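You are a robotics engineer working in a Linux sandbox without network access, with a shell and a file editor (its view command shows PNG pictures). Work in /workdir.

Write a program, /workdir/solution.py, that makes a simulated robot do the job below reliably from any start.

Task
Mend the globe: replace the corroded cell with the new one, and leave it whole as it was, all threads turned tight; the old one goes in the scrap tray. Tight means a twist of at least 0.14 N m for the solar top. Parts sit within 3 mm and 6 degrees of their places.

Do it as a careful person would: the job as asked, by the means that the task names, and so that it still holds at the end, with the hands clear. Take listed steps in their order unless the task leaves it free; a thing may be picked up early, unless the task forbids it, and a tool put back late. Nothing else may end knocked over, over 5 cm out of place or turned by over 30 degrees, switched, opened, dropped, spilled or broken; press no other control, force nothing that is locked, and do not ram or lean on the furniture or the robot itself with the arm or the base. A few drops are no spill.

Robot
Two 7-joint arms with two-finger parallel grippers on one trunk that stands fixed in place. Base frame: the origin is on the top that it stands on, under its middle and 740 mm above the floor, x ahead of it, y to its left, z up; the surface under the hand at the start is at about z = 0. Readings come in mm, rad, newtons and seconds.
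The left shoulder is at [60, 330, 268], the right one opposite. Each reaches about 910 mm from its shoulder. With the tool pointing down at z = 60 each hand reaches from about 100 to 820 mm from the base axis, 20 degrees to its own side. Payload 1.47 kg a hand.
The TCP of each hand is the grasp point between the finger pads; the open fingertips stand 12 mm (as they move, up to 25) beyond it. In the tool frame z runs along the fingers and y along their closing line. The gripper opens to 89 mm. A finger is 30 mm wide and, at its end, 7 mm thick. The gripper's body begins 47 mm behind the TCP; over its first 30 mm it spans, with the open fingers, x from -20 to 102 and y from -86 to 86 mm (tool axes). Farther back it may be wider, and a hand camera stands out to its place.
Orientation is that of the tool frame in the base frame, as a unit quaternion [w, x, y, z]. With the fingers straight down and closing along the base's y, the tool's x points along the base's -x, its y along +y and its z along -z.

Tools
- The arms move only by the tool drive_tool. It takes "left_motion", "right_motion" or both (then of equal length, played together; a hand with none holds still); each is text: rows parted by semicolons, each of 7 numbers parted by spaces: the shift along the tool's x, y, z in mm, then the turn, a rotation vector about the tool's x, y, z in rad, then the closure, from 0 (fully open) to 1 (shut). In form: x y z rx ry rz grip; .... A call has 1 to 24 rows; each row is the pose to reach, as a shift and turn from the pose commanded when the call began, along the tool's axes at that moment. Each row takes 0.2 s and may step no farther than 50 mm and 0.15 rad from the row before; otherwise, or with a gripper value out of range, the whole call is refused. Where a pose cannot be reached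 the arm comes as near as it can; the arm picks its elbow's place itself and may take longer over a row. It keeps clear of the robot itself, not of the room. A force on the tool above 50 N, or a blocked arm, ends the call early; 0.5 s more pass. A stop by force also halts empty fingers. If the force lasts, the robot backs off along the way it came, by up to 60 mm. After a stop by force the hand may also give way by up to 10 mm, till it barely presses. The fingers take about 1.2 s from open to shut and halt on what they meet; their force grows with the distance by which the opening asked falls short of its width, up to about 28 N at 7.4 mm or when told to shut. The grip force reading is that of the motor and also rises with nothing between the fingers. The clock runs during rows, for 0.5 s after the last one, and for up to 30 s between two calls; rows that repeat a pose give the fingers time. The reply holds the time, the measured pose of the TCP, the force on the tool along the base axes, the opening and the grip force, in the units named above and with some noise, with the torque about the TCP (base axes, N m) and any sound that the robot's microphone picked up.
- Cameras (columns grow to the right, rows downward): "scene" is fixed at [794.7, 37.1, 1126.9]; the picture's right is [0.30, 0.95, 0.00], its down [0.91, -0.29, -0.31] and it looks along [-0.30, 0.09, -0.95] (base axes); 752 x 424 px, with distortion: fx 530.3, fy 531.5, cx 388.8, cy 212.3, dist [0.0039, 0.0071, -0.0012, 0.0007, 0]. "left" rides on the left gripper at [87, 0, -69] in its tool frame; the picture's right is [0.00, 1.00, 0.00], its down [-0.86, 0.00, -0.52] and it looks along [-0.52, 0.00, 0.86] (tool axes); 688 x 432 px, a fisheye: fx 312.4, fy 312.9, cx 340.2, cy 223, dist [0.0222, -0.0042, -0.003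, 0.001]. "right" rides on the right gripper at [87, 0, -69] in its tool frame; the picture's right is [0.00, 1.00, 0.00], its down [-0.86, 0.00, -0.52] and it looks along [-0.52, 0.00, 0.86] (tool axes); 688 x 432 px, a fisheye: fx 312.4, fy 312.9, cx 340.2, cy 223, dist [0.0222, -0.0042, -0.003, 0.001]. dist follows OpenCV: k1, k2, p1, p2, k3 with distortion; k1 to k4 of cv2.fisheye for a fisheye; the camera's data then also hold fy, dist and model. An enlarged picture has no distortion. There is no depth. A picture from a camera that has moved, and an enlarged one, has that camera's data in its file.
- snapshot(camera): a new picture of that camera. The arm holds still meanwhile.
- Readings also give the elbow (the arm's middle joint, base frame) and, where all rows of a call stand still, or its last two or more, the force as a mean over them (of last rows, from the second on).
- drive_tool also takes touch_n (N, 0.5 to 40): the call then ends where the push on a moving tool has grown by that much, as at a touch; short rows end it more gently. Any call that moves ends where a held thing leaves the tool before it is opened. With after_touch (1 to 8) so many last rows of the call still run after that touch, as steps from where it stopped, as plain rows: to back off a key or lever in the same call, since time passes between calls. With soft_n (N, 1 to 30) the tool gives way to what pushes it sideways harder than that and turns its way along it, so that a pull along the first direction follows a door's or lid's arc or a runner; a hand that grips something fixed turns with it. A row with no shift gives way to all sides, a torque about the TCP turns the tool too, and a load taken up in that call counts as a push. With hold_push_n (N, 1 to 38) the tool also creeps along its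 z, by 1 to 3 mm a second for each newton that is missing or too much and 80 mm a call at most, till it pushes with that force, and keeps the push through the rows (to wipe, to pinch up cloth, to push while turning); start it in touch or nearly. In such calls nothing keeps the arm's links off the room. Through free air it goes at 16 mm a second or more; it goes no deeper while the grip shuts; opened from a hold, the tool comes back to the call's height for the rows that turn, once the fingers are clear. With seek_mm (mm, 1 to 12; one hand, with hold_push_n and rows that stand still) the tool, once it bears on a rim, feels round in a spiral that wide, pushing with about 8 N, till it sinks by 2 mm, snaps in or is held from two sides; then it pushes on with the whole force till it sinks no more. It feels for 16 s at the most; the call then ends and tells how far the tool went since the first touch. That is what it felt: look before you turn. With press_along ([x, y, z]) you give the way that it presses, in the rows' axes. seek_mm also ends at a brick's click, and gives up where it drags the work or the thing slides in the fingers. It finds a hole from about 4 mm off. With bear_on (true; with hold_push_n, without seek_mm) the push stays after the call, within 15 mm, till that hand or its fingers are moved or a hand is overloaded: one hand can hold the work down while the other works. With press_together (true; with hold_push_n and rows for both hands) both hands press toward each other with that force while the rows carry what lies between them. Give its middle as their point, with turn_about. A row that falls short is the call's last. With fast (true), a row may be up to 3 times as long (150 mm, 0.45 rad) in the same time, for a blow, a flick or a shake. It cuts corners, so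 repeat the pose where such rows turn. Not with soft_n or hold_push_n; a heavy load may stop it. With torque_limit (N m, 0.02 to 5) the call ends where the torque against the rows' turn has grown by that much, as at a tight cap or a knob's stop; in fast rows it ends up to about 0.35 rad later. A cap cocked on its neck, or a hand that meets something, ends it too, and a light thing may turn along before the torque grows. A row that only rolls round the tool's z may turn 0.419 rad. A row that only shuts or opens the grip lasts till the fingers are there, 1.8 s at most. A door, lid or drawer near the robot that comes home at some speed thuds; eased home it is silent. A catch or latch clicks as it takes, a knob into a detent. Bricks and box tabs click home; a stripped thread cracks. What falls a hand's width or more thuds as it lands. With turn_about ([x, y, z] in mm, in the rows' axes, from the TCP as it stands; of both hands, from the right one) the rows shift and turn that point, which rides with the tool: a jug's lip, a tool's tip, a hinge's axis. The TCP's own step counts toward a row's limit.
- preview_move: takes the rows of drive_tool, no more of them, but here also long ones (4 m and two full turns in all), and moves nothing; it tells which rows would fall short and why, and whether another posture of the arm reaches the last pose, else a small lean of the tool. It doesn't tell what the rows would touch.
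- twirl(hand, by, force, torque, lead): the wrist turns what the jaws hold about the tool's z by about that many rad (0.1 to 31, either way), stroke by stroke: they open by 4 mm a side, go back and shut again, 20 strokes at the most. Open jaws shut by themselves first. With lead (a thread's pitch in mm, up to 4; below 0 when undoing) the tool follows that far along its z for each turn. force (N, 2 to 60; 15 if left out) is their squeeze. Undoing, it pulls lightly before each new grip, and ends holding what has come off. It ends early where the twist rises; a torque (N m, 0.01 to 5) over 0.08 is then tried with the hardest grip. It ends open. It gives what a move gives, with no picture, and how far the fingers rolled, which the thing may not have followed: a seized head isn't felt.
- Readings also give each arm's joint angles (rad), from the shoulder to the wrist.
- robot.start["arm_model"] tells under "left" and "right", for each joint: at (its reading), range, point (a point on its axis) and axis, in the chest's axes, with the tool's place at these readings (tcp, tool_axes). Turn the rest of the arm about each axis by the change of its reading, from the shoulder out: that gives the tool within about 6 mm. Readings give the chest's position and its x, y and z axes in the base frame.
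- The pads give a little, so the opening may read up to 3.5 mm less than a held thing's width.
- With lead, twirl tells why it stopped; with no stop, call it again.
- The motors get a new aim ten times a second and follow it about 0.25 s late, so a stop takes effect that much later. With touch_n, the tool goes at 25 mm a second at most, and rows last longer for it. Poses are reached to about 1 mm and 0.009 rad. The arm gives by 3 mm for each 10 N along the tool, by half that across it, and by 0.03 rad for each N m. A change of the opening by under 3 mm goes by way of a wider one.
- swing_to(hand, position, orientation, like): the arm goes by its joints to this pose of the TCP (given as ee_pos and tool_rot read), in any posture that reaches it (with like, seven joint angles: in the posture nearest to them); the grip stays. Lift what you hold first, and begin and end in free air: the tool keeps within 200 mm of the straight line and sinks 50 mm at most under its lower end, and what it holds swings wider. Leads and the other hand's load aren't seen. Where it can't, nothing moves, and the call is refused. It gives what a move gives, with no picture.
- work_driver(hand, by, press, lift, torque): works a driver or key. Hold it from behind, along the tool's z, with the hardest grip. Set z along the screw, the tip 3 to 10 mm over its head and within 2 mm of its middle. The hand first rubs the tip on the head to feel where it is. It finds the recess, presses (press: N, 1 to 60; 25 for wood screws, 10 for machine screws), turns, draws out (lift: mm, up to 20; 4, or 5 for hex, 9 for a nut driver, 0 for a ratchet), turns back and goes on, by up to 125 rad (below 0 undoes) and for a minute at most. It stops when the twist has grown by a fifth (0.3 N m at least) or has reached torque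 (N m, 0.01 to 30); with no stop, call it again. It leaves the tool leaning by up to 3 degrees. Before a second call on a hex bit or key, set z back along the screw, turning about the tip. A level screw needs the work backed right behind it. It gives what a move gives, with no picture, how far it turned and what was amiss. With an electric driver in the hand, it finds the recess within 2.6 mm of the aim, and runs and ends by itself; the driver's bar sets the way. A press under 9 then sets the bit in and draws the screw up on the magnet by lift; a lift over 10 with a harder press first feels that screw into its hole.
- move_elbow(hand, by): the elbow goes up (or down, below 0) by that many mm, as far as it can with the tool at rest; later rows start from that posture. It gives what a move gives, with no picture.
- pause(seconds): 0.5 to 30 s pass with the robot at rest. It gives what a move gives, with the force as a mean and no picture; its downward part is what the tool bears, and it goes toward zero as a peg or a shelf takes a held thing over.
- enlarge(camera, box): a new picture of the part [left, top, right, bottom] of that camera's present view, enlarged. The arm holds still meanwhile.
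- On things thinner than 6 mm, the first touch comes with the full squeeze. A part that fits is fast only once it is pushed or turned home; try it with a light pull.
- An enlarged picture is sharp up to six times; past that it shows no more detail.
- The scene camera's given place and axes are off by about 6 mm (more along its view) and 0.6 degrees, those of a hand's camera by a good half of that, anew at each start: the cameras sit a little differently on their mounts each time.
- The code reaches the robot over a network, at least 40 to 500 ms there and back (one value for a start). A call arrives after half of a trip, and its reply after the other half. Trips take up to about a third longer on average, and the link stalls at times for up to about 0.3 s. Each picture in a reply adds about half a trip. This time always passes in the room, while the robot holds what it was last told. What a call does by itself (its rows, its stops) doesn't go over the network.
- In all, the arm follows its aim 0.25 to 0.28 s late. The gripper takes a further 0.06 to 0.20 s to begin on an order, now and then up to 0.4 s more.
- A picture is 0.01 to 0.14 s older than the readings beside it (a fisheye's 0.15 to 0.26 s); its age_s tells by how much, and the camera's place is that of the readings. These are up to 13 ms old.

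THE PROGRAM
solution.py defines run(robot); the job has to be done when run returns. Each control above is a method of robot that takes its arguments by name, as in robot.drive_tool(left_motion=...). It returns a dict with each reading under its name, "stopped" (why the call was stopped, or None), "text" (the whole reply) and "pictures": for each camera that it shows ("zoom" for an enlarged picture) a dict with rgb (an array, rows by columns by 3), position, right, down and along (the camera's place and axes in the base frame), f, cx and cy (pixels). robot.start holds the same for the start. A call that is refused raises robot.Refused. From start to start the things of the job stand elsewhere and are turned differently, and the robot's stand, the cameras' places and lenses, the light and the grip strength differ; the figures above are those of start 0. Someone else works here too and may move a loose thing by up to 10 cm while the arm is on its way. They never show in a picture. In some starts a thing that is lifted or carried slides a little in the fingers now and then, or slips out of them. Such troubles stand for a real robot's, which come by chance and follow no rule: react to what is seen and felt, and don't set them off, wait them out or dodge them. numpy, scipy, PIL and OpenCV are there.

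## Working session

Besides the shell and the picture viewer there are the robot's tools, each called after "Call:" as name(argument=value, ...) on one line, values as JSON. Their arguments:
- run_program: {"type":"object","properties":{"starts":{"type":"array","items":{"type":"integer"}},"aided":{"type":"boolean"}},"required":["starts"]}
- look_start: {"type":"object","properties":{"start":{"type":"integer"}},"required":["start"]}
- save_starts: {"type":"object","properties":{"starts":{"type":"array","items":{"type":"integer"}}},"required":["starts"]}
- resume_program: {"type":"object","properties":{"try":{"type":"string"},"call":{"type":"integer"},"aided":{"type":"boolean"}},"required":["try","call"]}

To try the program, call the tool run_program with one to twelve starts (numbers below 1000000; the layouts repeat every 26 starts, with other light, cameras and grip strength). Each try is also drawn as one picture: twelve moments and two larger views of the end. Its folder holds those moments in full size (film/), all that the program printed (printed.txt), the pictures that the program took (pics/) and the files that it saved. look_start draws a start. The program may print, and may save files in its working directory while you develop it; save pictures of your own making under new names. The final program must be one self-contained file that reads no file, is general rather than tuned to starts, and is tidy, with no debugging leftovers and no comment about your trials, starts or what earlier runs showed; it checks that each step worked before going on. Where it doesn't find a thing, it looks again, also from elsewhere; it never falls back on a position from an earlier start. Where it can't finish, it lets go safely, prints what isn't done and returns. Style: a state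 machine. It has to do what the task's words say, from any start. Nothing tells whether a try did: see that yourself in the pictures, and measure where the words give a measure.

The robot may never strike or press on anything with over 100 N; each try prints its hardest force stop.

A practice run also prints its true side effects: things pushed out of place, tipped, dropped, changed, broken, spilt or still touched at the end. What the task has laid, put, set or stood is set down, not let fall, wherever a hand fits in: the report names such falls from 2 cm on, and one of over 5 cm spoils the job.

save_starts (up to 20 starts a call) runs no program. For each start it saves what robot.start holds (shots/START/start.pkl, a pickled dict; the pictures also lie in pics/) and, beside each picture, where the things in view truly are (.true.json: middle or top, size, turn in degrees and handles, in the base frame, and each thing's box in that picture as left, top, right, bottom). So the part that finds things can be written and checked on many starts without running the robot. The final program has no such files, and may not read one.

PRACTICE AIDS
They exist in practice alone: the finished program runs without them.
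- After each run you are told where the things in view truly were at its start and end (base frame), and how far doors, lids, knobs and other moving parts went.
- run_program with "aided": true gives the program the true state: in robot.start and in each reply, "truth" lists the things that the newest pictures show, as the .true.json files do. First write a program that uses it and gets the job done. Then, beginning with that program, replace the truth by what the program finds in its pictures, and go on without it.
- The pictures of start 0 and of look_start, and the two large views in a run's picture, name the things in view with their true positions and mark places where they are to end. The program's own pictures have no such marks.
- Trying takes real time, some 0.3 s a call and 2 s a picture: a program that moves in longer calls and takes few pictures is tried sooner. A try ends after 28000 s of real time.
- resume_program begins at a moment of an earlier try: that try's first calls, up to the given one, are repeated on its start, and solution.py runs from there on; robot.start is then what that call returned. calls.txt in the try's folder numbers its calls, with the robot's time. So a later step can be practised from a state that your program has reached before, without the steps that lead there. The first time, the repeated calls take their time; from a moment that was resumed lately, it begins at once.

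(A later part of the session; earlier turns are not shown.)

```bash
cd /workdir; cat src/a_vision.py
```

```text
"""Mend the solar globe: take out the corroded cell, put in the new one and close it tight again.

Lengths are in mm and angles in rad; places are in the robot's base frame.
"""
import math
import re
from collections import Counter, defaultdict, namedtuple
from contextlib import suppress
from functools import cached_property
from itertools import product

import cv2
import numpy as np
from scipy.optimize import least_squares
from scipy.spatial.transform import Rotation

UP = np.array([0.0, 0.0, 1.0])

# A round part of the globe. seat: the height of its lower end when it is in place;
# grasp: how far above that end the TCP is when the hand takes it.
Part = namedtuple("Part", "name colour radius length seat grasp")
TOP = Part("solar top", "blue", 29.0, 44.0, 134.0, 28.0)
CAP = Part("contact cap", "red", 17.0, 26.0, 144.0, 27.0)
OLD_CELL = Part("corroded cell", "brown", 9.0, 50.0, 114.0, 57.0)
NEW_CELL = Part("new cell", "green", 9.0, 50.0, 114.0, 57.0)

# An oblong thing that lies on the table.
Box = namedtuple("Box", "name colour length width height floor")
TRAY = Box("scrap tray", "yellow", 140.0, 110.0, 28.0, 4.0)
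BOARD = Box("cell board", "wood", 100.0, 100.0, 8.0, 8.0)

PANEL_SIDE = 36.0
GLOBE_RADIUS = 71.6
GLOBE_MIDDLE = 72.0
GLOBE_FOOT = 55.0
GLOBE_SHOULDER = 119.0
NECK_HEIGHT = 144.0

# The leaflet is a tent. Its front face leans back from its foot to its ridge and shows round
# pictures, each given as (across, up the face, radius, brightness).
LEAFLET_HALF_WIDTH = 210.0
LEAFLET_DEPTH = 192.0
LEAFLET_RIDGE = np.array([134.0, 265.0])
LEAFLET_PICTURES = ((-130, 200, 38, 0.2), (0, 195, 33, 0.55), (135, 214, 15, 0.2), (135, 160, 28, 0.5),
                    (-135, 53, 28, 0.55), (-2, 72, 42, 0.2), (133, 73, 50, 0.2))

# Hue from and to in degrees, and least saturation, once the table is made a neutral grey.
COLOURS = {"red": (-14, 11, 0.38), "brown": (9, 33, 0.3), "wood": (25, 37, 0.33), "yellow": (36, 55, 0.62),
           "green": (90, 170, 0.3), "blue": (213, 248, 0.26), "floor": (-10, 38, 0.3)}


class Trouble(Exception):
    """A step did not come out as it should."""


class Astray(Trouble):
    """The globe or the scrap tray is not where it was seen."""


# ---------------------------------------------------------------------------- geometry

def norm(vectors):
    return np.linalg.norm(vectors, axis=-1)


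def wrap(angle):
    return (angle + math.pi) % (2 * math.pi) - math.pi


def level(angle):
    """The level unit vector with this bearing."""
    return np.stack([np.cos(angle), np.sin(angle), np.zeros_like(angle)], axis=-1)


def bearing(vector):
    return math.atan2(vector[1], vector[0])


def at_height(point, height):
    return np.array([point[0], point[1], height], float)


def turned(vector):
    return Rotation.from_rotvec(vector).as_matrix()


def in_frame(points, pose):
    """The points' coordinates along and across a thing whose pose is (x, y, yaw)."""
    offset = points - at_height(pose, 0)
    return offset @ level(pose[2]), offset @ level(pose[2] + math.pi / 2)


COMPASS = level(np.linspace(0, 2 * math.pi, 72, endpoint=False))


def rings(foot, axis, profile):
    """Points of circles round an axis, one circle for each (radius, distance from the foot)."""
    across = np.cross(axis, UP if abs(axis[2]) < 0.7 else [1.0, 0.0, 0.0])
    across /= norm(across)
    circle = COMPASS[:, :2] @ np.array([across, np.cross(axis, across)])
    return np.concatenate([foot + radius * circle + distance * axis for radius, distance in profile])


def oblong(middle, yaw, length, width):
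    """Points round a level rectangle."""
    steps = np.array([(a, b) for a, b in product((-0.5, 0, 0.5), repeat=2) if a or b])
    return middle + (steps * [length, width]) @ level(np.array([yaw, yaw + math.pi / 2]))


def body(part, foot, axis, hidden=0.0):
    """Points that span a part, but for a hidden length at its foot."""
    chamfer = 2.0 if part is CAP else 0.5
    return rings(foot, axis, [(part.radius, hidden), (part.radius, part.length - chamfer),
                              (part.radius - chamfer, part.length)])


def globe_rim(view, axis, swell=1.0):
    """Points of the circle that bounds the globe's ball in a view."""
    middle = at_height(axis, GLOBE_MIDDLE)
    sight = view.origin - middle
    back = GLOBE_RADIUS ** 2 / max(norm(sight), 1.1 * GLOBE_RADIUS)
    return rings(middle, sight / norm(sight), [(swell * math.sqrt(GLOBE_RADIUS ** 2 - back ** 2), back)])


# ---------------------------------------------------------------------------- pictures

def despeckled(layer):
    """A picture's layer without small bright spots, such as the petals on the globe."""
    return cv2.morphologyEx(layer, cv2.MORPH_OPEN, cv2.getStructuringElement(cv2.MORPH_ELLIPSE, (13, 13)))


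class View:
    """A picture with its camera's geometry. The mount is the camera's error in place and aim."""

    def __init__(self, picture, mount=np.zeros(6)):
        self.picture = picture
        self.focal = np.array([picture["f"], picture.get("fy", picture["f"])])
        self.middle = np.array([picture["cx"], picture["cy"]])
        self.fisheye = picture.get("model") == "fisheye"
        self.distortion = np.r_[picture.get("dist", []), np.zeros(5)]
        self.remount(mount)

    def remount(self, mount):
        axes = np.array([self.picture[axis] for axis in ("right", "down", "along")], float)
        self.origin = self.picture["position"] + mount[:3] @ axes
        self.axes = turned(mount[3:]) @ axes

    def distort(self, flat):
        k = self.distortion
        square = (flat ** 2).sum(axis=-1, keepdims=True)
        if self.fisheye:
            return flat * (1 + square * (k[0] + square * (k[1] + square * (k[2] + square * k[3]))))
        skew = np.array([k[3], k[2]])
        radial = 1 + square * (k[0] + square * (k[1] + square * k[4]))
        return flat * (radial + 2 * (flat @ skew)[..., None]) + square * skew

    def project(self, points):
        local = (points - self.origin) @ self.axes.T
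        aside, depth = norm(local[..., :2]) + 1e-9, local[..., 2]
        scale = np.arctan2(aside, depth) / aside if self.fisheye else 1 / np.maximum(depth, 1.0)
        return self.distort(local[..., :2] * scale[..., None]) * self.focal + self.middle

    def rays(self, pixels):
        seen = (np.asarray(pixels, float) - self.middle) / self.focal
        flat = seen.copy()
        for _ in range(8):
            flat += seen - self.distort(flat)
        aside = norm(flat)[..., None] + 1e-9
        angle = aside if self.fisheye else np.arctan(aside)
        return np.concatenate([flat / aside * np.sin(angle), np.cos(angle)], axis=-1) @ self.axes

    def on_plane(self, pixels, height):
        rays = self.rays(pixels)
        return self.origin + rays * (height - self.origin[2]) / np.minimum(rays[..., 2:], -1e-3)

    def scale(self, point):
        """Pixels to the mm at a point."""
        depth = norm(point - self.origin) if self.fisheye else (point - self.origin) @ self.axes[2]
        return self.focal[0] / max(depth, 1.0)

    def facing_circles(self, places):
        """For each place, the points of a unit circle that faces the camera."""
        sight = self.origin - places
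        sight /= norm(sight)[:, None]
        across = np.cross(sight, [1.0, 0.0, 0.0])
        across /= norm(across)[:, None]
        return COMPASS[::4, :2] @ np.stack([across, np.cross(sight, across)], axis=1)

    def sees_past(self, balls, points):
        """Whether the lines of sight to these points miss all the balls, each given as (middle, radius)."""
        sight = (points - self.origin) / norm(points - self.origin)[..., None]
        offsets = [(middle - self.origin, radius) for middle, radius in balls]
        return np.all([(norm(np.cross(offset, sight)) > radius) | (sight @ offset < radius)
                       for offset, radius in offsets], axis=0)

    @cached_property
    def image(self):
        """The picture, balanced so that the table's grey is (1, 1, 1)."""
        image = cv2.GaussianBlur(self.picture["rgb"].astype(np.float32), (0, 0), 0.7)
        pixels = image[::4, ::4].reshape(-1, 3)
        greys = pixels[(pixels.min(axis=1) > 0.62 * pixels.max(axis=1)) & (pixels.max(axis=1) > 45)]
        return image / (np.median(greys, axis=0) if len(greys) else np.float32(120))

    @cached_property
    def hsv(self):
        return cv2.split(cv2.cvtColor(self.image, cv2.COLOR_RGB2HSV))

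    @cached_property
    def paleness(self):
        """About 1 on the table and on white paper, and low on anything dark or strongly coloured."""
        return self.image.min(axis=2)

    @cached_property
    def silhouette(self):
        return despeckled(self.paleness)

    @cached_property
    def lit(self):
        """Where the lens shows anything."""
        rows, columns = np.indices(self.picture["rgb"].shape[:2])
        aside = np.hypot(columns - self.middle[0], rows - self.middle[1])
        return aside < (1.06 * self.focal[0] if self.fisheye else np.inf)

    def mask(self, colour):
        hue, saturation, value = self.hsv
        first, last, least = COLOURS[colour]
        return ((hue - first) % 360 <= last - first) & (saturation > least) & (saturation * value > 0.07)

    def sample(self, layer, points):
        """A layer's values where these points show, and NaN for points outside the picture."""
        pixels = np.rint(np.clip(self.project(points), -1, layer.shape[::-1])).astype(int) + 1
        padded = np.pad(np.where(self.lit, layer, np.nan), 1, constant_values=np.nan)
        return padded[pixels[..., 1], pixels[..., 0]]

    def patches(self, colour):
        """The convex outlines of the patches of a colour that stand out from their surroundings."""
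        square = np.ones((5, 5), np.uint8)
        mask = cv2.morphologyEx(self.mask(colour).astype(np.uint8), cv2.MORPH_CLOSE, square)
        hue, saturation, value = self.hsv
        strength = saturation * value * np.cos(np.radians(hue - sum(COLOURS[colour][:2]) / 2))
        strong = strength > 0.5 * cv2.dilate(strength * mask, square)
        backdrop = self.mask("floor") if colour in ("red", "brown", "wood") else mask
        _, labels, stats, _ = cv2.connectedComponentsWithStats(mask)
        outlines = []
        for label in np.flatnonzero(stats[1:, cv2.CC_STAT_AREA] >= 15) + 1:
            left, top, width, height, _ = stats[label]
            corner = np.maximum([left - 6, top - 6], 0)
            window = np.s_[corner[1]:top + height + 6, corner[0]:left + width + 6]
            patch = (labels[window] == label).astype(np.uint8)
            halo = cv2.dilate(patch, square, iterations=3) > cv2.dilate(patch, square)
            core = strong[window] & (strength[window] > 0.28 * np.median(strength[window][patch > 0]))
            core = cv2.dilate(patch, square[:3, :3]) & core
            if core.sum() > 8 and halo.any() and backdrop[window][halo].mean() < 0.62:
                outlines.append(cv2.convexHull(cv2.findNonZero(core))[:, 0] + corner * 1.0)
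        return outlines


# ---------------------------------------------------------------------------- fitting shapes

# An outline is kept as its extents: how far it reaches in the picture in each of these directions.
SPOKES = COMPASS[:, :2]


def extents(pixels):
    return (pixels @ SPOKES.T).max(axis=0)


def centre_of(outline):
    return (outline.min(axis=0) + outline.max(axis=0)) / 2


def outline_yaw(view, outline, height):
    """The bearing of the long side of an outline, taken as lying at this height."""
    _, sides, angle = cv2.minAreaRect(view.on_plane(outline, height)[:, :2].astype(np.float32))
    return math.radians(angle if sides[0] > sides[1] else angle + 90)


def trace(view, points, reach):
    """The extents of a dark shape, from edges within reach pixels of these points' outline.

    They are NaN where no such edge shows.
    """
    pixels = view.project(points)
    tips = pixels[np.argmax(pixels @ SPOKES.T, axis=0)]
    steps = np.arange(-reach - 3, reach + 3.1, 0.5)
    lines = (tips[:, None] + steps[:, None] * SPOKES[:, None]).astype(np.float32)
    shades = cv2.remap(view.silhouette, lines[..., 0], lines[..., 1], cv2.INTER_LINEAR)
    seen = np.full(len(SPOKES), np.nan)
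    for spoke, shade in enumerate(shades):
        inside, outside = shade[:-12], shade[12:]
        at = np.argmax(np.minimum(outside, 0.8) - 2 * inside + shade[8:-4] - shade[4:-8])
        if outside[at] > 0.35 and inside[at] < 0.62 * outside[at]:
            rising = np.maximum.accumulate(shade[at:at + 13])
            seen[spoke] = np.interp((inside[at] + outside[at]) / 2, rising, steps[at:at + 13])
    return seen + extents(pixels)


def outline_gaps(sightings, shape, parameters):
    """By how many pixels a shape reaches beyond the extents seen, in each (view, extents) pair."""
    gaps = np.concatenate([extents(view.project(shape(view, parameters))) - seen for view, seen in sightings])
    return gaps[np.isfinite(gaps)]


def fit_outline(sightings, shape, guess, slack, noise=1.0):
    """Fit a convex shape to sightings; return its parameters and the median misfit in pixels.

    shape(view, parameters) gives points that span it; slack is how far each parameter may stray.
    """
    guess = np.array(guess, float)

    def residuals(parameters):
        gaps = outline_gaps(sightings, shape, parameters) / noise
        return np.r_[0.4 * np.arcsinh(gaps), (parameters - guess) / slack]

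    best = least_squares(residuals, guess, x_scale=slack, max_nfev=40, ftol=1e-4).x
    return best, np.median(np.abs(outline_gaps(sightings, shape, best)))


def fit_dark(views, shape, guess, slack, reaches=(24, 10, 4), screen=None):
    """Fit a dark shape to the edges near it; return its parameters, the misfit and the sightings.

    screen(parameters) gives the points of something that may hide a stretch of its outline.
    """
    best = np.array(guess, float)
    for reach in reaches:
        sightings = [(view, trace(view, shape(view, best), reach)) for view in views]
        for view, seen in sightings if screen else []:
            seen[extents(view.project(screen(best))) > extents(view.project(shape(view, best))) - 2] = np.nan
        if min(np.isfinite(seen).sum() for _, seen in sightings) < 15:
            return best, np.inf, sightings
        best, misfit = fit_outline(sightings, shape, best, slack, reach / 4)
    return best, misfit, sightings


def fit_globe(view, axis, doubt):
    """The globe's axis, the misfit and the sighting in a view from near by.

    The doubt is by how many mm the camera may be nearer or farther than it is said to be.
    """
    def shape(_, p):
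        return globe_rim(view, p, 1 + p[2] / 250)

    def top(p):
        return body(TOP, at_height(p, TOP.seat), UP)

    best, misfit, (sighting,) = fit_dark([view], shape, [*axis[:2], 0], [40, 40, doubt], (40, 20, 9, 4), top)
    return at_height(best, 0), misfit, sighting


def fit_mount(sightings, axis):
    """The error of a hand camera's mount that makes all its sightings of the globe agree."""
    def shape(view, parameters):
        view.remount(parameters[2:])
        return globe_rim(view, parameters)

    slack = [20, 20, 3, 3, 6, 0.008, 0.008, 0.008]
    return fit_outline(sightings, shape, np.r_[axis[:2], np.zeros(6)], slack, 0.5)[0][2:]


def leaflet_match(views, poses, across, up):
    """How well each leaflet pose (x, y of the middle of its foot, yaw) explains the views."""
    across, up = (grid.ravel() for grid in np.meshgrid(across, up))
    pattern = np.ones(len(up))
    for x, y, radius, brightness in LEAFLET_PICTURES:
        pattern[np.hypot(across - x, up - y) < radius] = brightness
    pattern = (pattern - pattern.mean()) / pattern.std()
    back, rise = np.outer(LEAFLET_RIDGE / norm(LEAFLET_RIDGE), up)[..., None]
    foot, along, behind = poses * [1, 1, 0], level(poses[:, 2]), level(poses[:, 2] + math.pi / 2)
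    points = foot[:, None] + across[:, None] * along[:, None] + back * behind[:, None] + rise * UP
    facing = LEAFLET_RIDGE[0] * UP - LEAFLET_RIDGE[1] * behind
    match = np.zeros(len(poses))
    for view in views:
        front = ((view.origin - foot) * facing).sum(axis=1) > 0.15 * norm(view.origin - foot) * norm(facing)
        front &= np.isfinite(view.sample(view.paleness, points[:, len(up) // 2]))
        shade = np.nan_to_num(np.minimum(view.sample(view.paleness, points[front]), 1.0), nan=0.8)
        match[front] += np.maximum((shade @ pattern) / len(up) / (shade.std(axis=1) + 0.05), 0) ** 3
    return match


def find_leaflet(views):
    """The leaflet's pose, or None if it isn't seen."""
    places = list(product(range(-200, 1100, 28), range(-800, 800, 28)))
    coarse = np.arange(-200, 201, 33.3), (70, 200)
    fine = np.arange(-190, 191, 20), np.arange(20, 260, 25)
    leads = []
    for yaw in np.arange(0, 2 * math.pi, 0.2):
        poses = np.c_[places, np.full(len(places), yaw)]
        leads += list(poses[np.argsort(leaflet_match(views, poses, *coarse))[-4:]])
    poses, steps = np.array(leads), np.array(list(product((-1, 0, 1), repeat=3))) * [14, 14, 0.1]
    for keep, size in ((24, 1), (6, 1), (3, 0.5), (2, 0.3), (1, 0.2)):
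        poses = poses[np.argsort(leaflet_match(views, poses, *fine))[-keep:]]
        poses = (poses[:, None] + size * steps).reshape(-1, 3)
    match = leaflet_match(views, poses, *fine)
    return poses[np.argmax(match)] if match.max() > 0.12 else None
```

```bash
cd /workdir; cat src/b_motion.py
```

```text
# ---------------------------------------------------------------------------- the hands

# Where a hand is, seen from its shoulder. twist: the bearing of its camera side against the
# arm's own; pitch: how far its fingers are tipped from straight down towards the camera side.
Posture = namedtuple("Posture", "radius azimuth height twist pitch")

# How a part is held: its width between the fingers, and the pitch and the twists with which
# it may be set down; hang is how far below the TCP it then stands.
Hold = namedtuple("Hold", "part width hang pitch twists")

WIDE_OPEN = 89.0
FINGERTIPS = 25.0  # how far beyond the TCP the shut fingers end
FINGER_ROOM = 25.0  # how much wider than a part the fingers open to pass it
SHOULDER_HEIGHT = 268.0
UPPER_ARM, FOREARM = 298.0, 351.0
WRIST_BACK, WRIST_ASIDE = 247.0, 76.0
STRETCH = 625.0
TWIST_LIMIT = 2.2
TWISTS = np.linspace(-TWIST_LIMIT, TWIST_LIMIT, 37)
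SIDEWAYS = np.array([-1.5, -1.2, 1.2, 1.5])  # twists at which the hand can be laid nearly level
TIP_PITCH = -0.47
REACH_PITCH = 0.7
SKEWS = (0, -0.4, 0.4)
GIVE = np.array([0.15, 0.15, 0.3])


def upright_hold(part):
    return Hold(part, 2 * part.radius, part.grasp, 0.0, TWISTS)


def tool_axes(heading, pitch):
    forward = level(heading)
    return np.column_stack([forward, np.cross(forward, UP), -UP]) @ turned([0, pitch, 0])


def wrist_offset(posture):
    """How far the wrist lies nearer the shoulder than the TCP, and how far above it."""
    return (WRIST_ASIDE + WRIST_BACK * math.sin(posture.pitch) * math.cos(posture.twist),
            WRIST_BACK * math.cos(posture.pitch))


def reach(posture):
    """The largest radius that the arm reaches at this posture's height."""
    nearer, above = wrist_offset(posture)
    return nearer + math.sqrt(max(STRETCH ** 2 - (posture.height + above - SHOULDER_HEIGHT) ** 2, 0))


def ceiling(posture):
    """The largest height that the arm reaches at this posture's radius."""
    nearer, above = wrist_offset(posture)
    return SHOULDER_HEIGHT - above + math.sqrt(max(STRETCH ** 2 - (posture.radius - nearer) ** 2, 0))


def between(start, end):
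    """Postures from start to end, both included, a row of motion apart."""
    change = Posture(*np.subtract(end, start))
    shift = math.hypot(change.radius, max(start.radius, end.radius) * change.azimuth, change.height)
    turn = math.hypot(change.azimuth + change.twist, change.pitch)
    return [Posture(*step) for step in np.linspace(start, end, 2 + int(max(shift / 40, turn / 0.13)))]


class Link:
    """The robot with its latest readings, the last sound of the cap's catch, and where parts have fallen."""

    def __init__(self, robot):
        self.robot = robot
        self.readings = dict(robot.start)
        self.catch = None
        self.fallen = {}

    def call(self, tool, **arguments):
        try:
            reply = getattr(self.robot, tool)(**arguments)
        except self.robot.Refused as refusal:
            raise Trouble(f"{tool} was refused: {refusal}") from refusal
        self.readings.update(reply)
        for heard in re.findall("heard:.*", reply["text"]):
            self.catch = [self.catch, *re.findall("snap|pop", heard)][-1]
        return reply

    def look(self, camera, mount=np.zeros(6)):
        return View(self.call("snapshot", camera=camera)["pictures"][camera], mount)


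class Hand:
    """One arm with its gripper and camera."""

    def __init__(self, link, name):
        self.link, self.name = link, name
        self.side = 1 if name == "right" else -1
        self.base = at_height(link.readings["arm_model"][name]["point"][0], 0)
        self.rest = Posture(280, -0.35 * self.side, 380, self.side, 0)
        self.opening = WIDE_OPEN
        self.mount = np.zeros(6)
        self.calibrated = False
        self.hold = None
        self.loaded = False

    def reading(self, name):
        return np.array(self.link.readings[f"{self.name}_{name}"], float)

    @property
    def position(self):
        return self.reading("ee_pos")

    @property
    def axes(self):
        return Rotation.from_quat(np.roll(self.reading("tool_rot"), -1)).as_matrix()

    @property
    def posture(self):
        axes = self.axes
        heading = bearing(axes[:, 1]) + math.pi / 2
        roll = -self.side * self.reading("joint angles")[6]
        twist = roll + wrap(heading - bearing(self.position - self.base) - roll)
        return self.posture_at(self.position, twist, math.atan2(axes[:, 2] @ level(heading), -axes[2, 2]))

    @property
    def retreat(self):
        """The way out for the hand: up, or back along its fingers if it is tipped back."""
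        return -self.axes[:, 2] if self.posture.pitch < -0.2 else UP

    @property
    def holding(self):
        return -5 < self.reading("grip_width") - self.hold.width < 1.6

    def twist_for(self, heading, point):
        return wrap(heading - bearing(point - self.base))

    def posture_at(self, point, twist, pitch=0.0):
        offset = point - self.base
        return Posture(norm(offset[:2]), bearing(offset), point[2], twist, pitch)

    def pose_of(self, posture):
        return (self.base + posture.radius * level(posture.azimuth) + posture.height * UP,
                tool_axes(posture.azimuth + posture.twist, posture.pitch))

    def look(self):
        """A view from the hand, once it has come to rest."""
        self.link.call("pause", seconds=0.5)
        return self.link.look(self.name, self.mount)

    def drive(self, rows, **options):
        """Play rows of shift and turn with the present opening."""
        closure = max(1 - self.opening / WIDE_OPEN, 0)
        motion = ";".join(" ".join(f"{value:.4f}" for value in (*row, closure)) for row in rows)
        reply = self.link.call("drive_tool", **{f"{self.name}_motion": motion}, **options)
        if self.loaded and not self.holding:
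            self.loaded = False
            self.link.fallen[self.hold.part] = at_height(self.position, 0)
            raise Trouble(f"the {self.hold.part.name} slipped out of the hand")
        return reply

    def follow(self, postures):
        """Move through free air by way of these postures."""
        poses = [self.pose_of(posture) for posture in postures]
        while poses:
            position, axes = self.position, self.axes
            rows = []
            for point, aim in poses[:24]:
                row = np.r_[(point - position) @ axes, Rotation.from_matrix(axes.T @ aim).as_rotvec()]
                if rows and (norm(row[3:]) > 2.9 or norm(row[3:] - rows[-1][3:]) > 0.148):
                    break
                rows.append(row)
            if self.drive(rows)["stopped"] or norm(self.position - poses[len(rows) - 1][0]) > 8:
                raise Trouble(f"the {self.name} arm did not get where it was sent")
            poses = poses[len(rows) - 1:] if len(rows) < len(poses) else []

    def move(self, posture):
        self.follow(between(self.posture, posture)[1:] + [posture])

    def settle(self, point, twist=None, pitch=0.0):
        """Bring the TCP exactly to a point near by."""
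        posture = self.posture_at(point, self.posture.twist if twist is None else twist, pitch)
        for _ in range(4):
            self.move(posture)
            if norm(self.position - point) < 0.5:
                break

    def shift(self, by, step=20.0, **options):
        """Move in a straight line; return the reply to the last call."""
        count = max(1, math.ceil(norm(by) / step))
        stride = np.r_[by @ self.axes / count, np.zeros(3)]
        for done in range(0, count, 24):
            reply = self.drive([stride * (row + 1) for row in range(min(24, count - done))], **options)
            if reply["stopped"]:
                break
        return reply

    def lower(self, depth, force, step=3.0):
        """Go down by at most this depth; tell whether something was met."""
        return bool(self.shift(-depth * UP, step, touch_n=force)["stopped"])

    def roll(self, angle, step, **options):
        """Turn about the tool's axis, clockwise from above for a positive angle; tell if it was stopped."""
        count = math.ceil(abs(angle) / step)
        rows = [[0, 0, 0, 0, 0, angle * (row + 1) / count] for row in range(count)]
        return bool(self.drive(rows, **options)["stopped"])

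    def grip(self):
        self.opening = 0.0
        self.drive([np.zeros(6)])
        if not self.holding:
            raise Trouble(f"the fingers missed the {self.hold.part.name}")

    def release(self, opening=WIDE_OPEN):
        self.opening, self.loaded = opening, False
        self.drive([np.zeros(6)])

    def force(self):
        """The mean force on the resting tool."""
        self.drive([np.zeros(6)] * 3)
        return self.reading("force")

    def torque(self):
        """The mean torque about the vertical with which a thread resists being tightened."""
        samples = [self.reading("torque")[2]]
        for _ in range(3):
            self.link.call("pause", seconds=0.5)
            samples.append(self.reading("torque")[2])
        return np.mean(samples)

    def ease(self):
        """Give way to whatever presses on the tool."""
        self.shift(self.force() * GIVE)

    def raise_elbow(self):
        aside = (self.reading("elbow") - self.base) @ level(self.posture.azimuth + math.pi / 2)
        if abs(aside) > 130:
            self.link.call("move_elbow", hand=self.name, by=150)

    def unwind_shoulder(self):
        """If the shoulder has wound itself round towards its stop, rise into free air and swing it back."""
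        facing = self.side * self.posture.azimuth
        if abs(self.reading("joint angles")[0] - facing) > 1.5:
            for _ in range(12):
                rise = min(ceiling(self.posture), 350) - self.position[2]
                if rise > 5:
                    self.shift(rise * UP)
            self.link.call("swing_to", hand=self.name, position=self.position.tolist(),
                           orientation=self.reading("tool_rot").tolist(),
                           like=[facing, 0, 0, *self.reading("joint angles")[3:].tolist()])

    def outline(self, posture, opening):
        """Points round the gripper, its camera and the forearm."""
        half = opening / 2 + 8
        wide = max(half + 34, 65)
        points = [*product((-15, 15), (-half, half), (24, 0)),
                  *product((-18, 18), (-half - 15, half + 15), (-22,)),
                  *product((-20, 20), (-wide, -30, 0, 30, wide), (-47, -77)),
                  *product((60, 102), (-22, 22), (-47, -100))]
        points += [(48 * x, 52 * y, z) for (x, y, _), z in product(COMPASS[::6], (-82, -125, -175, -230, -290))]
        position, axes = self.pose_of(posture)
        shoulder = self.base + SHOULDER_HEIGHT * UP
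        wrist = position - WRIST_BACK * axes[:, 2] - WRIST_ASIDE * level(posture.azimuth)
        span = norm(wrist - shoulder)
        bend = math.acos(np.clip((UPPER_ARM ** 2 + span ** 2 - FOREARM ** 2) / (2 * UPPER_ARM * span), -1, 1))
        slope = math.asin((wrist - shoulder)[2] / span) + bend
        elbow = shoulder + UPPER_ARM * (math.cos(slope) * level(bearing(wrist - shoulder)) + math.sin(slope) * UP)
        aside = 50 * level(posture.azimuth + math.pi / 2)
        forearm = np.linspace(wrist, elbow, 7)[:5, None] + [aside, -aside, -60 * UP]
        return np.concatenate([position + np.array(points) @ axes.T, forearm.reshape(-1, 3)])


# ---------------------------------------------------------------------------- the bench

# How a loose part lies: its middle, and the direction in which its upper end points.
Lie = namedtuple("Lie", "middle axis")


def column_gap(points, foot, radius, height):
    return np.maximum(norm(points[..., :2] - foot[:2]) - radius, points[..., 2] - height)


class Bench:
    """What is known of the things on the table, and how to keep clear of them."""

    def __init__(self, hands):
        self.hands = hands
        self.globe = None
        self.leaflet = None
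        self.boxes = {}
        self.parts = {}
        self.views = []
        self.spots = []

    def leaflet_gap(self, points):
        if self.leaflet is None:
            return np.full(points.shape[:-1], np.inf)
        across, back = in_frame(points, self.leaflet)
        run, rise = LEAFLET_RIDGE
        front = (points[..., 2] * run - back * rise) / math.hypot(run, rise)
        rear = (points[..., 2] * (LEAFLET_DEPTH - run) + (back - LEAFLET_DEPTH) * rise) / rise
        return np.max([np.abs(across) - LEAFLET_HALF_WIDTH, front, rear, points[..., 2] - rise], axis=0)

    def shell_gap(self, points):
        """The distance from the globe's ball, foot and top."""
        return np.min([norm(points - at_height(self.globe, GLOBE_MIDDLE)) - GLOBE_RADIUS,
                       column_gap(points, self.globe, GLOBE_FOOT, 20),
                       column_gap(points, self.globe, TOP.radius, TOP.seat + TOP.length)], axis=0)

    def globe_gap(self, points):
        """The distance from the space that the hand leaves to the globe: its full girth up to its shoulder."""
        if self.globe is None:
            return np.full(points.shape[:-1], np.inf)
        return np.minimum(self.shell_gap(points), column_gap(points, self.globe, GLOBE_RADIUS, GLOBE_SHOULDER))

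    def robot_gap(self, points):
        """The distance from the mast, its foot and the arms' bases."""
        return np.min([column_gap(points, np.zeros(2), 52, 110), column_gap(points, np.array([-25, 0]), 30, np.inf),
                       *(column_gap(points, hand.base, 65, 330) for hand in self.hands)], axis=0)

    def forearm_gap(self, hand, points):
        """The distance between the leaflet and the forearm of a hand that points down at these points."""
        inward = level(np.arctan2(*(hand.base - points).T[1::-1]).T)
        forearm = [points + (WRIST_ASIDE + run) * inward + (WRIST_BACK + 0.6 * run) * UP for run in (0, 50, 100, 150)]
        return self.leaflet_gap(np.array(forearm)).min(axis=0) - 60

    def beyond(self, box, points):
        """How far points are outside the edge of the tray or the board, seen from above."""
        along, across = np.abs(in_frame(points, self.boxes[box]))
        return np.maximum(along - box.length / 2, across - box.width / 2)

    def in_tray(self, place):
        return self.beyond(TRAY, place) < 0

    def gap(self, points, ignore=None):
        """Each point's distance from the nearest thing but the one to ignore; if that is in the tray, from inside."""
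        gaps = [self.leaflet_gap(points) - 10, self.robot_gap(points)]
        if ignore != "globe":
            gaps.append(self.globe_gap(points))
        for box, pose in self.boxes.items():
            aside = self.beyond(box, points)
            if box is BOARD:
                gaps.append(column_gap(points, pose, 18, 24))
            elif ignore in self.parts and self.in_tray(self.parts[ignore].middle):
                aside = -aside - 6
            gaps.append(np.maximum(aside, points[..., 2] - box.height))
        for part, lie in self.parts.items():
            if part is not ignore:
                wide, high = (part.radius, part.length / 2) if lie.axis[2] else (part.radius + 15, part.radius)
                gaps.append(column_gap(points, lie.middle, wide, lie.middle[2] + high))
        return np.min(gaps, axis=0)

    def room(self, hand, postures, opening, ignore=None):
        """The least distance between the arm, in any of these postures, and the things."""
        return self.gap(np.array([hand.outline(posture, opening) for posture in postures]), ignore).min()

    def strain(self, hand, point):
        """By how many mm a point lies outside the space in which a hand works well."""
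        posture = hand.posture_at(point, 0)
        other, = (other for other in self.hands if other is not hand)
        inward = hand.side * posture.azimuth
        behind = max(0, inward - (1.35 if posture.radius > 250 else 2.1), -inward - 1.5)
        return (max(0, posture.radius - reach(posture)) + max(0, 185 - posture.radius) + 400 * behind
                + max(0, 310 - norm((point - other.base)[:2])) + 2 * max(0, 15 - self.forearm_gap(hand, point)))

    def could_lie_at(self, place, view):
        """Whether a place on the table is free, within reach, and not behind the leaflet or the globe in a view."""
        sight = np.linspace(view.origin, view.on_plane(view.project(place), 35), 100)
        return (min(self.strain(hand, at_height(place, 60)) for hand in self.hands) < 50
                and min(self.robot_gap(place), self.shell_gap(place)) > 5
                and (self.leaflet_gap(sight) > 4).all() and (self.shell_gap(sight) > 2).all())

    def dark_things(self):
        """Balls, each as (middle, radius), that cover the globe, the fingers and the hands' cameras."""
        balls = [(at_height(self.globe, GLOBE_MIDDLE), GLOBE_RADIUS + 3), (at_height(self.globe, 10), GLOBE_FOOT + 3)]
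        for hand in self.hands:
            half = hand.reading("grip_width") / 2
            fingers = [((0, side * (half + out), z), radius) for side in (-1, 1)
                       for out, z, radius in ((3, 12, 17), (4, -6, 17), (10, -26, 20), (18, -46, 24))]
            balls += [(hand.position + hand.axes @ point, radius) for point, radius in [*fingers, ((95, 0, -82), 30)]]
        return balls

    def best_twist(self, hand, point, opening, ignore=None, pitch=0.0, twists=TWISTS):
        """The twist that leaves the hand most room on its way down to a point."""
        present = hand.posture.twist
        options = []
        for twist in twists:
            way = [hand.posture_at(point + rise * UP, twist, pitch) for rise in (0, 25, 50, 80)]
            each = self.gap(np.array([hand.outline(posture, opening) for posture in way]), ignore).min(axis=0)
            comfort = min(each.min(), 40) + 0.2 * min(np.sort(each)[:12].mean(), 60)
            options.append((comfort - abs(twist - present) - abs(twist), twist))
        return max(options)[1]

    def awkward_grasps(self, hand, part, lie):
        """The grasps, each as (merit, hold, way out), of a part that is hemmed in, on its side or on its head.

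        Tipped back from the part's upper end, the hand can give it a quarter turn and still clear the table.
        Any other grasp serves to put the part down in the open as it is.
        """
        lying, upright = not lie.axis[2], lie.axis[2] > 0
        high, wide = (part.radius, part.length / 2) if lying else (part.length / 2, part.radius)
        rise = max(0, 31 - high)
        grasps = []
        turns, skews = np.arange(0, 6, math.pi / (2 if lying else 6)), SKEWS if lying else [0]
        for turn, skew, pitch in product(turns, skews, [TIP_PITCH, REACH_PITCH] + [0.0] * (not upright)):
            heading = bearing(lie.axis) + turn + skew
            ahead = -rise * pitch
            width = part.length if lying and abs(math.sin(turn)) > 0.5 else 2 * part.radius
            if pitch < 0 and not (upright or lying and turn or skew or part is OLD_CELL):
                ahead = max(27 - wide, ahead)
                hold, merit = Hold(part, width, wide + ahead, pitch + math.pi / 2, SIDEWAYS), 12
            else:
                twists = [twist for twist in wrap(SIDEWAYS + turn) if abs(twist) < TWIST_LIMIT]
                hold = Hold(part, width, high + rise, pitch, twists)
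                merit = -10 * abs(pitch) - 30 * abs(skew) - 3 * (width == part.length)
            points = (lie.middle + rise * UP + ahead * level(heading)
                      - np.outer((0, 25, 50, 75), tool_axes(heading, min(pitch, 0))[:, 2]))
            way = [hand.posture_at(point, hand.twist_for(heading, point), pitch) for point in points]
            if all(abs(step.twist) < TWIST_LIMIT and wrist_offset(step)[0] + 110 < step.radius < reach(step)
                   for step in way):
                room = self.room(hand, way, width + FINGER_ROOM, part)
                if room > 0:
                    grasps.append((merit + min(room, 15) - abs(abs(way[0].twist) - 1.2), hold, way))
        return grasps

    def route(self, hand, goal):
        """Postures that take a hand up, across and down to a goal, well clear of the things."""
        start, opening = hand.posture, float(hand.reading("grip_width"))
        hang = (hand.hold.hang + 20) * UP if hand.loaded else 24 * UP
        options = []
        for height, radius in product((130, 190, 250, 280, 320, 360, 410), (None, 235, 420)):
            height = max(height, start.height, goal.height)
            corners = [start._replace(height=height), goal._replace(height=height)]
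            if radius:
                corners[1:1] = [corner._replace(radius=radius) for corner in corners]
            across = [step for leg in zip(corners, corners[1:]) for step in between(*leg)]
            across = [step._replace(height=min(height, max(ceiling(step), min(start.height, goal.height))))
                      for step in across]
            lowest = np.array([hand.pose_of(step)[0] - hang for step in across])
            room = min(self.room(hand, across, opening), self.gap(lowest).min() + 25, lowest[:, 2].min() - 40)
            way = [start, *across, goal]
            way = [step for leg in zip(way, way[1:]) for step in between(*leg)[1:]]
            options.append((min(room, 45) - 0.5 * len(way), way))
        return max(options)[1]

    def free_spot(self, hands, pitch=0.0):
        """A bare place on the table that these hands reach at this pitch, away from everything else."""
        xs, ys = np.arange(-100, 900, 10.0), np.arange(-700, 700, 10.0)
        places = np.stack([*np.meshgrid(xs, ys), np.zeros((len(ys), len(xs)))], axis=-1)
        grey = np.any([view.sample((view.paleness > 0.5) & (view.hsv[1] < 0.25), places) > 0
                       for view in self.views], axis=0)
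        floor = np.any([view.sample(view.mask("floor"), places) > 0 for view in self.views], axis=0)
        spoilt = cv2.morphologyEx((floor | ~grey).astype(np.uint8), cv2.MORPH_OPEN, np.ones((3, 3), np.uint8))
        bare = 10 * cv2.distanceTransform(1 - spoilt, cv2.DIST_L2, 5)
        score = np.minimum(np.minimum(bare, self.gap(places + 15 * UP)), 130) - 5 * np.maximum(70 - bare, 0)
        score += 0.5 * np.minimum(self.globe_gap(places + 70 * UP), 130) - 0.1 * norm(places - self.globe)
        for hand in hands:
            other, = (other for other in self.hands if other is not hand)
            radius = norm(places - hand.base)
            score -= np.maximum(radius - 560, 0) + np.maximum(290 - radius, 0) + np.maximum(170 - places[..., 0], 0)
            score -= np.maximum(400 - norm(places - other.base), 0)
            score -= 2 * np.maximum(60 - self.forearm_gap(hand, places + 28 * UP), 0)
            if pitch > 0:
                azimuth = np.arctan2(*(places - hand.base).T[1::-1]).T
                backs = [math.cos(pitch) * UP - math.sin(pitch) * level(azimuth + twist) for twist in SIDEWAYS]
                lanes = [[self.gap(places + 28 * UP + far * back) for far in (60, 120, 180, 250)] for back in backs]
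                score -= 2 * np.maximum(90 - np.min(lanes, axis=1).max(axis=0), 0) + np.maximum(380 - radius, 0)
        for spot in self.spots[-2:]:
            score -= np.maximum(50 - norm(places - spot), 0)
        self.spots.append(places.reshape(-1, 3)[np.argmax(score)])
        return self.spots[-1]
```

```bash
cd /workdir; sed -n 1,400p src/c_job.py
```

```text
# ---------------------------------------------------------------------------- finding things

def find_globe(bench, views):
    """Roughly where the globe stands: a dark, warm-coloured ball on the pale table. None if it isn't seen."""
    places = np.array(list(product(range(-100, 900, 8), range(-700, 700, 8), [GLOBE_MIDDLE])), float)
    places = places[(bench.leaflet_gap(places) > 50) & (bench.robot_gap(places) > 50)]
    score = np.zeros(len(places))
    for view in views:
        hue, saturation, value = cv2.split(cv2.cvtColor(cv2.blur(view.image, (5, 5)), cv2.COLOR_RGB2HSV))
        dark = despeckled(value) < 0.6
        warm = (hue > 15) & (hue < 70) & (saturation > 0.2)
        circles = view.facing_circles(places)

        def share(layer, radius):
            return (view.sample(layer, places[:, None] + radius * circles) > 0).mean(axis=1)

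        ball = share(dark, 62) * share(dark, 40) * np.minimum(2 * share(warm, 62), 1)
        score += (ball * share(~dark, 90) * np.minimum(2 * share(view.paleness > 0.6, 90), 1)) ** 2
    near = norm(places - places[np.argmax(score)]) < 30
    return at_height(np.average(places[near], axis=0, weights=score[near] ** 4), 0) if score.max() > 0.3 else None


def find_box(bench, box, views):
    """The pose (x, y, yaw) of the tray or the board, or None."""
    def shape(_, pose):
        return np.concatenate([oblong(at_height(pose, height), pose[2], box.length - inset, box.width - inset)
                               for height, inset in ((0, 6), (box.height, 2))])

    options = []
    for view in views:
        pieces = []
        for outline in view.patches(box.colour):
            place = view.on_plane(centre_of(outline), box.height / 2)
            area = cv2.contourArea(outline.astype(np.float32)) / view.scale(place) ** 2
            if 0.06 < area / (box.length * box.width) < 1.8 and bench.could_lie_at(place, view):
                pieces.append((place, outline))
        for place, _ in pieces:
            outline = np.concatenate([piece for near, piece in pieces if norm(near - place) < 0.8 * box.width])
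            guess = [*place[:2], outline_yaw(view, outline, box.height)]
            sightings = [(view, extents(outline))]
            pose, misfit = fit_outline(sightings, shape, guess, [50, 50, 1], 3)
            if misfit + 1 < 12 * view.scale(place):
                options.append(((np.abs(outline_gaps(sightings, shape, pose)).mean() + 1) / view.scale(place), *pose))
    return np.array(min(options)[1:]) if options else None


def spot_coloured(part, view):
    """Patches with the colour and size of a part on the table, or of the top's panel, each with its place."""
    width, height = (PANEL_SIDE, TOP.length) if part is TOP else (2 * part.radius, min(part.length / 2, 20))
    for outline in view.patches(part.colour):
        place = view.on_plane(centre_of(outline), height)
        narrow, long = sorted(np.add(cv2.minAreaRect(outline.astype(np.float32))[1], 1) / view.scale(place))
        if 0.45 * width < narrow < 1.7 * width and 0.75 * width < long < 1.45 * math.hypot(width, part.length):
            yield place, outline


def spot_dark(bench, view):
    """Places at which a rim of the solar top's size is darker than the table all round it."""
    _, saturation, value = view.hsv
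    screens = bench.dark_things()
    places = np.dstack(np.meshgrid(np.arange(-100, 900, 4.0), np.arange(-700, 700, 4.0), 24))
    dark = view.sample((value < 0.7) & (saturation * value < 0.15), places) > 0
    places = places[cv2.blur(dark * 1.0, (15, 15)) > 0.25]
    places = places[view.sees_past(screens, places) & (bench.globe_gap(places) > TOP.radius - 5)]
    circles = view.facing_circles(places)
    rim = np.min([view.sample(value, places[:, None] + radius * circles) for radius in (20, 24, 27, 30)], axis=0)
    around = places[:, None] + 42 * circles
    contrast = np.minimum(view.sample(value, around) / (rim + 0.02), 2)
    shown = view.sees_past(screens, around) & np.isfinite(contrast)
    score = np.where(shown, (contrast > 1.4) + 0.05 * contrast, 0).sum(axis=1) / np.maximum(shown.sum(axis=1), 10)
    while len(score) and score.max() > 0.95:
        near = norm(places - places[np.argmax(score)]) < 50
        yield places[near & (score > score.max() - 0.02)].mean(axis=0), None
        score[near] = 0


def spot_part(bench, part, view):
    """The places at which a part could be lying loose on the table, each with its coloured outline, if any."""
    hue, saturation, value = view.hsv
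    ground = (view.paleness > 0.4) & (saturation < 0.25) | view.mask("yellow") | (abs(hue - 44) < 19) & (value > 0.9)
    spots = [*spot_coloured(part, view), *(spot_dark(bench, view) if part is TOP else [])]
    return [(place, outline) for place, outline in spots if bench.could_lie_at(place, view)
            and (view.sample(ground, at_height(place, 0) + (part.radius + 30) * COMPASS) > 0).mean() > 0.4]


def fit_lie(part, outlines, place, tolerance):
    """How a loose part lies, from its outlines in two views; None if they differ by over so many pixels."""
    views = [view for view, _ in outlines]
    options = []
    for yaw in (None, 0.0, 0.8, 1.6, 2.4):
        def axis(p):
            return UP if yaw is None else level(p[3])

        def shape(_, p):
            return body(part, p[:3] - part.length / 2 * axis(p), axis(p))

        rest = part.length / 2 if yaw is None else part.radius
        guess, slack = [*place[:2], rest + 1, yaw or 0], [20, 20, 4, 1]
        if part is TOP:
            pose, misfit, _ = fit_dark(views, shape, guess, slack)
        else:
            pose, misfit = fit_outline([(view, extents(outline)) for view, outline in outlines], shape, guess, slack)
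        if misfit < tolerance and -11 < pose[2] - rest < 16:
            around = at_height(pose, BOARD.floor) + (part.radius + 4) * COMPASS
            wooden = np.mean([view.sample(view.mask(BOARD.colour), around) > 0 for view in views]) > 0.2
            floor = BOARD.floor if wooden and pose[2] - rest > 1.5 else 0
            options.append((misfit, Lie(at_height(pose, rest + floor), axis(pose))))
            if yaw is None and misfit < 1:
                break
    return min(options, key=lambda option: option[0])[1] if options else None


def patch_at(view, colour, expected, within):
    """The largest patch of a colour that has about the place and size of these points, or None."""
    pixels = view.project(expected)
    near = [outline for outline in view.patches(colour)
            if norm(centre_of(outline) - centre_of(pixels)) < within * view.scale(expected.mean(axis=0))
            and 0.7 * np.ptp(pixels, axis=0).min() < np.ptp(outline, axis=0).max() < 1.5 * np.ptp(pixels, axis=0).max()]
    return max(near, key=lambda outline: np.ptp(outline, axis=0).prod(), default=None)


def shows_panel(view, middle, normal):
    """Whether the solar panel shows at this place, in its own blue or mirroring the light."""
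    hue, saturation, value = view.hsv
    panel = ((hue > 180) & (hue < 260) & (saturation > 0.15) & (value > 0.22)) | (value > 0.9)
    return (view.sample(panel, rings(middle, normal, [(8, 0), (14, 0)])) > 0).mean() > 0.5


def shows_underside(part, view, lie):
    """Whether the end to which a part's axis points is its lower one: hollow, or plain green on the new cell."""
    end = lie.middle + part.length / 2 * lie.axis
    inner, rim = rings(end, lie.axis, [(2, 0), (4.5, 0)]), rings(end, lie.axis, [(part.radius - 4, 0)])
    if part is CAP:
        return np.nanmedian(view.sample(view.hsv[2], inner)) < 0.72 * np.nanmedian(view.sample(view.hsv[2], rim))
    if part is TOP:
        return not shows_panel(view, end, lie.axis)
    return (view.sample(view.mask(part.colour), inner) > 0).mean() > 0.8


def fit_crown(view, axis):
    """The cap or cell that shows on the globe's neck, and whether it is in its seat; else None, False."""
    for part in (CAP, NEW_CELL, OLD_CELL):
        def shape(_, foot):
            return body(part, foot, UP, np.clip(NECK_HEIGHT - 3 - foot[2], 0, 40))

        seat = at_height(axis, part.seat)
        outline = patch_at(view, part.colour, shape(view, seat), 18)
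        if outline is not None:
            foot, _ = fit_outline([(view, extents(outline))], shape, seat, [0.6, 0.6, 2])
            return part, abs(foot[2] - part.seat) < 6
    return None, False


def fit_slide(hand, part, view):
    """By how much the part in a hand has slid down since it was gripped; 0 if the view doesn't tell.

    The top is judged by its panel, and the others by their lower end, which is out of the fingers' shadow.
    """
    def shape(_, p):
        foot = hand.position - (part.grasp + p[0]) * UP
        return oblong(foot + TOP.length * UP, p[1], PANEL_SIDE, PANEL_SIDE) if part is TOP else body(part, foot, UP)

    for guess in (0, 12, 24):
        outline = patch_at(view, part.colour, shape(view, [guess, 0]), 22)
        if outline is not None:
            yaw = outline_yaw(view, outline, hand.position[2] + part.length - part.grasp - guess)
            seen = np.where((SPOKES[:, 1] < -0.3) | (part is TOP), extents(outline), np.nan)
            (slide, _), misfit = fit_outline([(view, seen)], shape, [guess, yaw], [6, 1], 2)
            if misfit < 2.5 and abs(slide - guess) < 9:
                return max(slide, 0)
    return 0


# ---------------------------------------------------------------------------- the job

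VIEWING_HEIGHT = 250.0
THREAD_START = 138.5
FREE_TURN = 7.0
TIGHT = 0.22
STRAIN_LIMIT = 20.0
TRIES = 6


class Job:
    """The state machine. Each state does one step and names the next; inspect looks at the
    globe after every step, whether it worked or not, and decides how to go on."""

    def __init__(self, robot):
        self.link = Link(robot)
        self.hands = [Hand(self.link, name) for name in ("left", "right")]
        self.bench = Bench(self.hands)
        self.hand = None
        self.crown = TOP
        self.searched = defaultdict(list)
        self.attempts = 0
        self.scrapped = self.clicked = self.tight = False

    def run(self):
        state, visits = "survey", Counter()
        while state != "done":
            visits[state] += state != "inspect"
            if visits[state] > TRIES or self.hand and self.hand.loaded:
                self.give_up()
                return
            try:
                state = getattr(self, state)()
            except Trouble as trouble:
                print(f"{state}: {trouble}")
                self.recover()
                state = "survey" if state in ("survey", "inspect") or isinstance(trouble, Astray) else "inspect"
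        print("The globe is mended: new cell in, cap clicked home, top tight, old cell in the tray.")

    # ------------------------------------------------------------------------ states

    def survey(self):
        bench = self.bench
        first = not bench.views
        bench.views = [View(picture) for picture in self.link.robot.start["pictures"].values() if first]
        for hand in self.hands:
            self.park(hand)
        bench.views += [self.link.look("scene")] + [hand.look() for hand in self.hands]
        if bench.leaflet is None:
            bench.leaflet = find_leaflet(bench.views)
        for views in self.further_views():
            bench.views += views
            globe = find_globe(bench, bench.views)
            if globe is not None:
                bench.globe = globe
                bench.boxes = {}
                self.note_boxes(bench.views)
                if TRAY in bench.boxes and (first or views):
                    self.note_part(NEW_CELL, bench.views)
                    return "inspect"
        raise Astray("the globe or the scrap tray is nowhere to be seen")

    def inspect(self):
        bench = self.bench
        self.take_hand(self.at_neck(), None if self.hand else at_height(bench.boxes[TRAY], 100))
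        view = self.view_globe()
        covered = self.crown is TOP
        self.crown, seated = fit_crown(view, bench.globe)
        if self.crown is None and TOP not in bench.parts:
            if covered or shows_panel(view, at_height(bench.globe, TOP.seat + TOP.length), UP):
                self.crown = TOP
                return "finish" if self.tight else "take_off_top"
        self.tight = False
        for part in self.link.fallen.keys() - {self.crown, *bench.parts}:
            if not self.clicked or part is TOP:
                self.note_part(part, [view, self.link.look("scene")])
        if self.crown is CAP:
            return "put_on_top" if self.clicked and seated else "pull_off_cap"
        self.clicked = False
        if self.crown is OLD_CELL or not self.scrapped:
            return "scrap_old_cell"
        return "press_on_cap" if seated else "put_in_new_cell"

    def take_off_top(self):
        hand = self.hand
        low, high = self.twist_range()
        self.take_from_globe(TOP, low)
        for stroke in range(8):
            hand.roll(-0.4, 0.05, hold_push_n=5)
            while hand.posture.twist < high - 0.1:
                hand.roll(max(hand.posture.twist - high, -2.8), 0.3, hold_push_n=4)
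            if (stroke + 1) * (high - low) > 11 and self.comes_free():
                self.set_aside()
                return "inspect"
            self.regrip_top(low)
        raise Trouble("the solar top does not come off")

    def pull_off_cap(self):
        self.clicked = False
        self.take_from_globe(CAP)
        self.hand.shift(10 * UP, 1)
        if self.hand.force()[2] < -4:
            self.hand.shift(-10 * UP, 1)
            raise Trouble("the contact cap does not come off")
        self.lift()
        self.set_aside()
        return "inspect"

    def scrap_old_cell(self):
        over_tray = at_height(self.bench.boxes[TRAY], 100)
        if self.crown is OLD_CELL:
            self.take_hand(self.at_neck(), over_tray)
            self.view_globe()
            self.take_from_globe(OLD_CELL)
            self.lift()
            self.pass_on_unless_reaching(over_tray)
        else:
            self.fetch(OLD_CELL, over_tray)
        self.set_down(self.view_tray())
        seen = spot_part(self.bench, OLD_CELL, self.hand.look())
        self.scrapped = any(self.bench.in_tray(place) for place, _ in seen)
        return "inspect"

    def put_in_new_cell(self):
        if self.crown is NEW_CELL:
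            self.take_from_globe(NEW_CELL)
            self.lift()
        else:
            self.fetch(NEW_CELL, self.at_neck())
        self.insert(NEW_CELL.seat)
        self.let_go()
        return "inspect"

    def press_on_cap(self):
        self.fetch(CAP, self.at_neck())
        self.link.catch = None
        self.insert(CAP.seat + 1)
        self.let_go()
        if self.link.catch != "snap":
            self.press_until_click()
        self.clicked = self.link.catch == "snap"
        return "inspect"

    def put_on_top(self):
        self.fetch(TOP, self.at_neck())
        self.insert(THREAD_START, self.twist_range()[1])
        self.hand.loaded, self.crown = False, TOP
        self.tight = self.screw_down()
        self.let_go()
        return "inspect"

    def finish(self):
        self.park(self.hand)
        return "done"

    # ------------------------------------------------------------------------ when things go wrong

    def recover(self):
        """Leave the hand empty and clear of the things, setting down what it carries."""
        hand = self.hand
        for _ in range(3 if hand else 0):
            try:
                hand.ease()
                if hand.loaded and (self.bench.globe_gap(hand.position) > 30 or self.comes_free()):
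                    self.set_aside()
                else:
                    hand.release(hand.opening or hand.reading("grip_width") + FINGER_ROOM)
                    hand.shift(np.clip(min(ceiling(hand.posture), 280) - hand.position[2], 0, 60) * hand.retreat)
                return
            except Trouble as trouble:
                print(f"while clearing the hand: {trouble}")

    def give_up(self):
        hand = self.hand
        with suppress(Trouble):
            if hand and hand.loaded:
                hand.lower(hand.position[2], 3)
                self.let_go()
        steps = {"the corroded cell is not in the scrap tray": self.scrapped,
                 "the new cell is not in place under its cap": self.clicked,
                 "the solar top is not screwed tight": self.tight}
        print("Not finished: " + "; ".join([step for step, done in steps.items() if not done]
                                           or ["the solar top is not seen to sit right"]))

    # ------------------------------------------------------------------------ getting about

    def at_neck(self):
        return at_height(self.bench.globe, VIEWING_HEIGHT)

    def travel(self, goal, hand=None):
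        hand = hand or self.hand
        hand.unwind_shoulder()
        hand.follow(self.bench.route(hand, goal) + [goal])
        hand.raise_elbow()

    def vantage(self, point, twist):
        """The posture at a point, raised and drawn in as far as the things and the arm's reach demand."""
        for rise in range(0, 220, 20):
            posture = self.hand.posture_at(point + rise * UP, twist)
            posture = posture._replace(radius=np.clip(posture.radius, 190, reach(posture)))
            if self.bench.room(self.hand, [posture], WIDE_OPEN) > 8:
                break
        return posture

    def park(self, hand):
        if norm(hand.position - hand.pose_of(hand.rest)[0]) > 20:
            self.travel(hand.rest, hand)

    def take_hand(self, first, then=None):
        """Go on with the hand that best reaches a point, and if it can another one, too."""
        def cost(hand):
            points = [first] if then is None else [first, then]
            far = max(norm((point - hand.base)[:2]) for point in points)
            strains = [self.bench.strain(hand, point) for point in points]
            strains = [strain + 100 * (strain > STRAIN_LIMIT) for strain in strains]
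            return 3 * strains[0] + sum(strains) + 0.1 * max(far - 450, 0) + 25 * (hand is not self.hand)

        if self.hand is None or not self.hand.loaded:
            self.hand = min(self.hands, key=cost)
        for other in self.hands:
            if other is not self.hand:
                self.park(other)
        if not self.hand.calibrated and self.bench.strain(self.hand, self.at_neck()) < STRAIN_LIMIT:
            self.calibrate()
```

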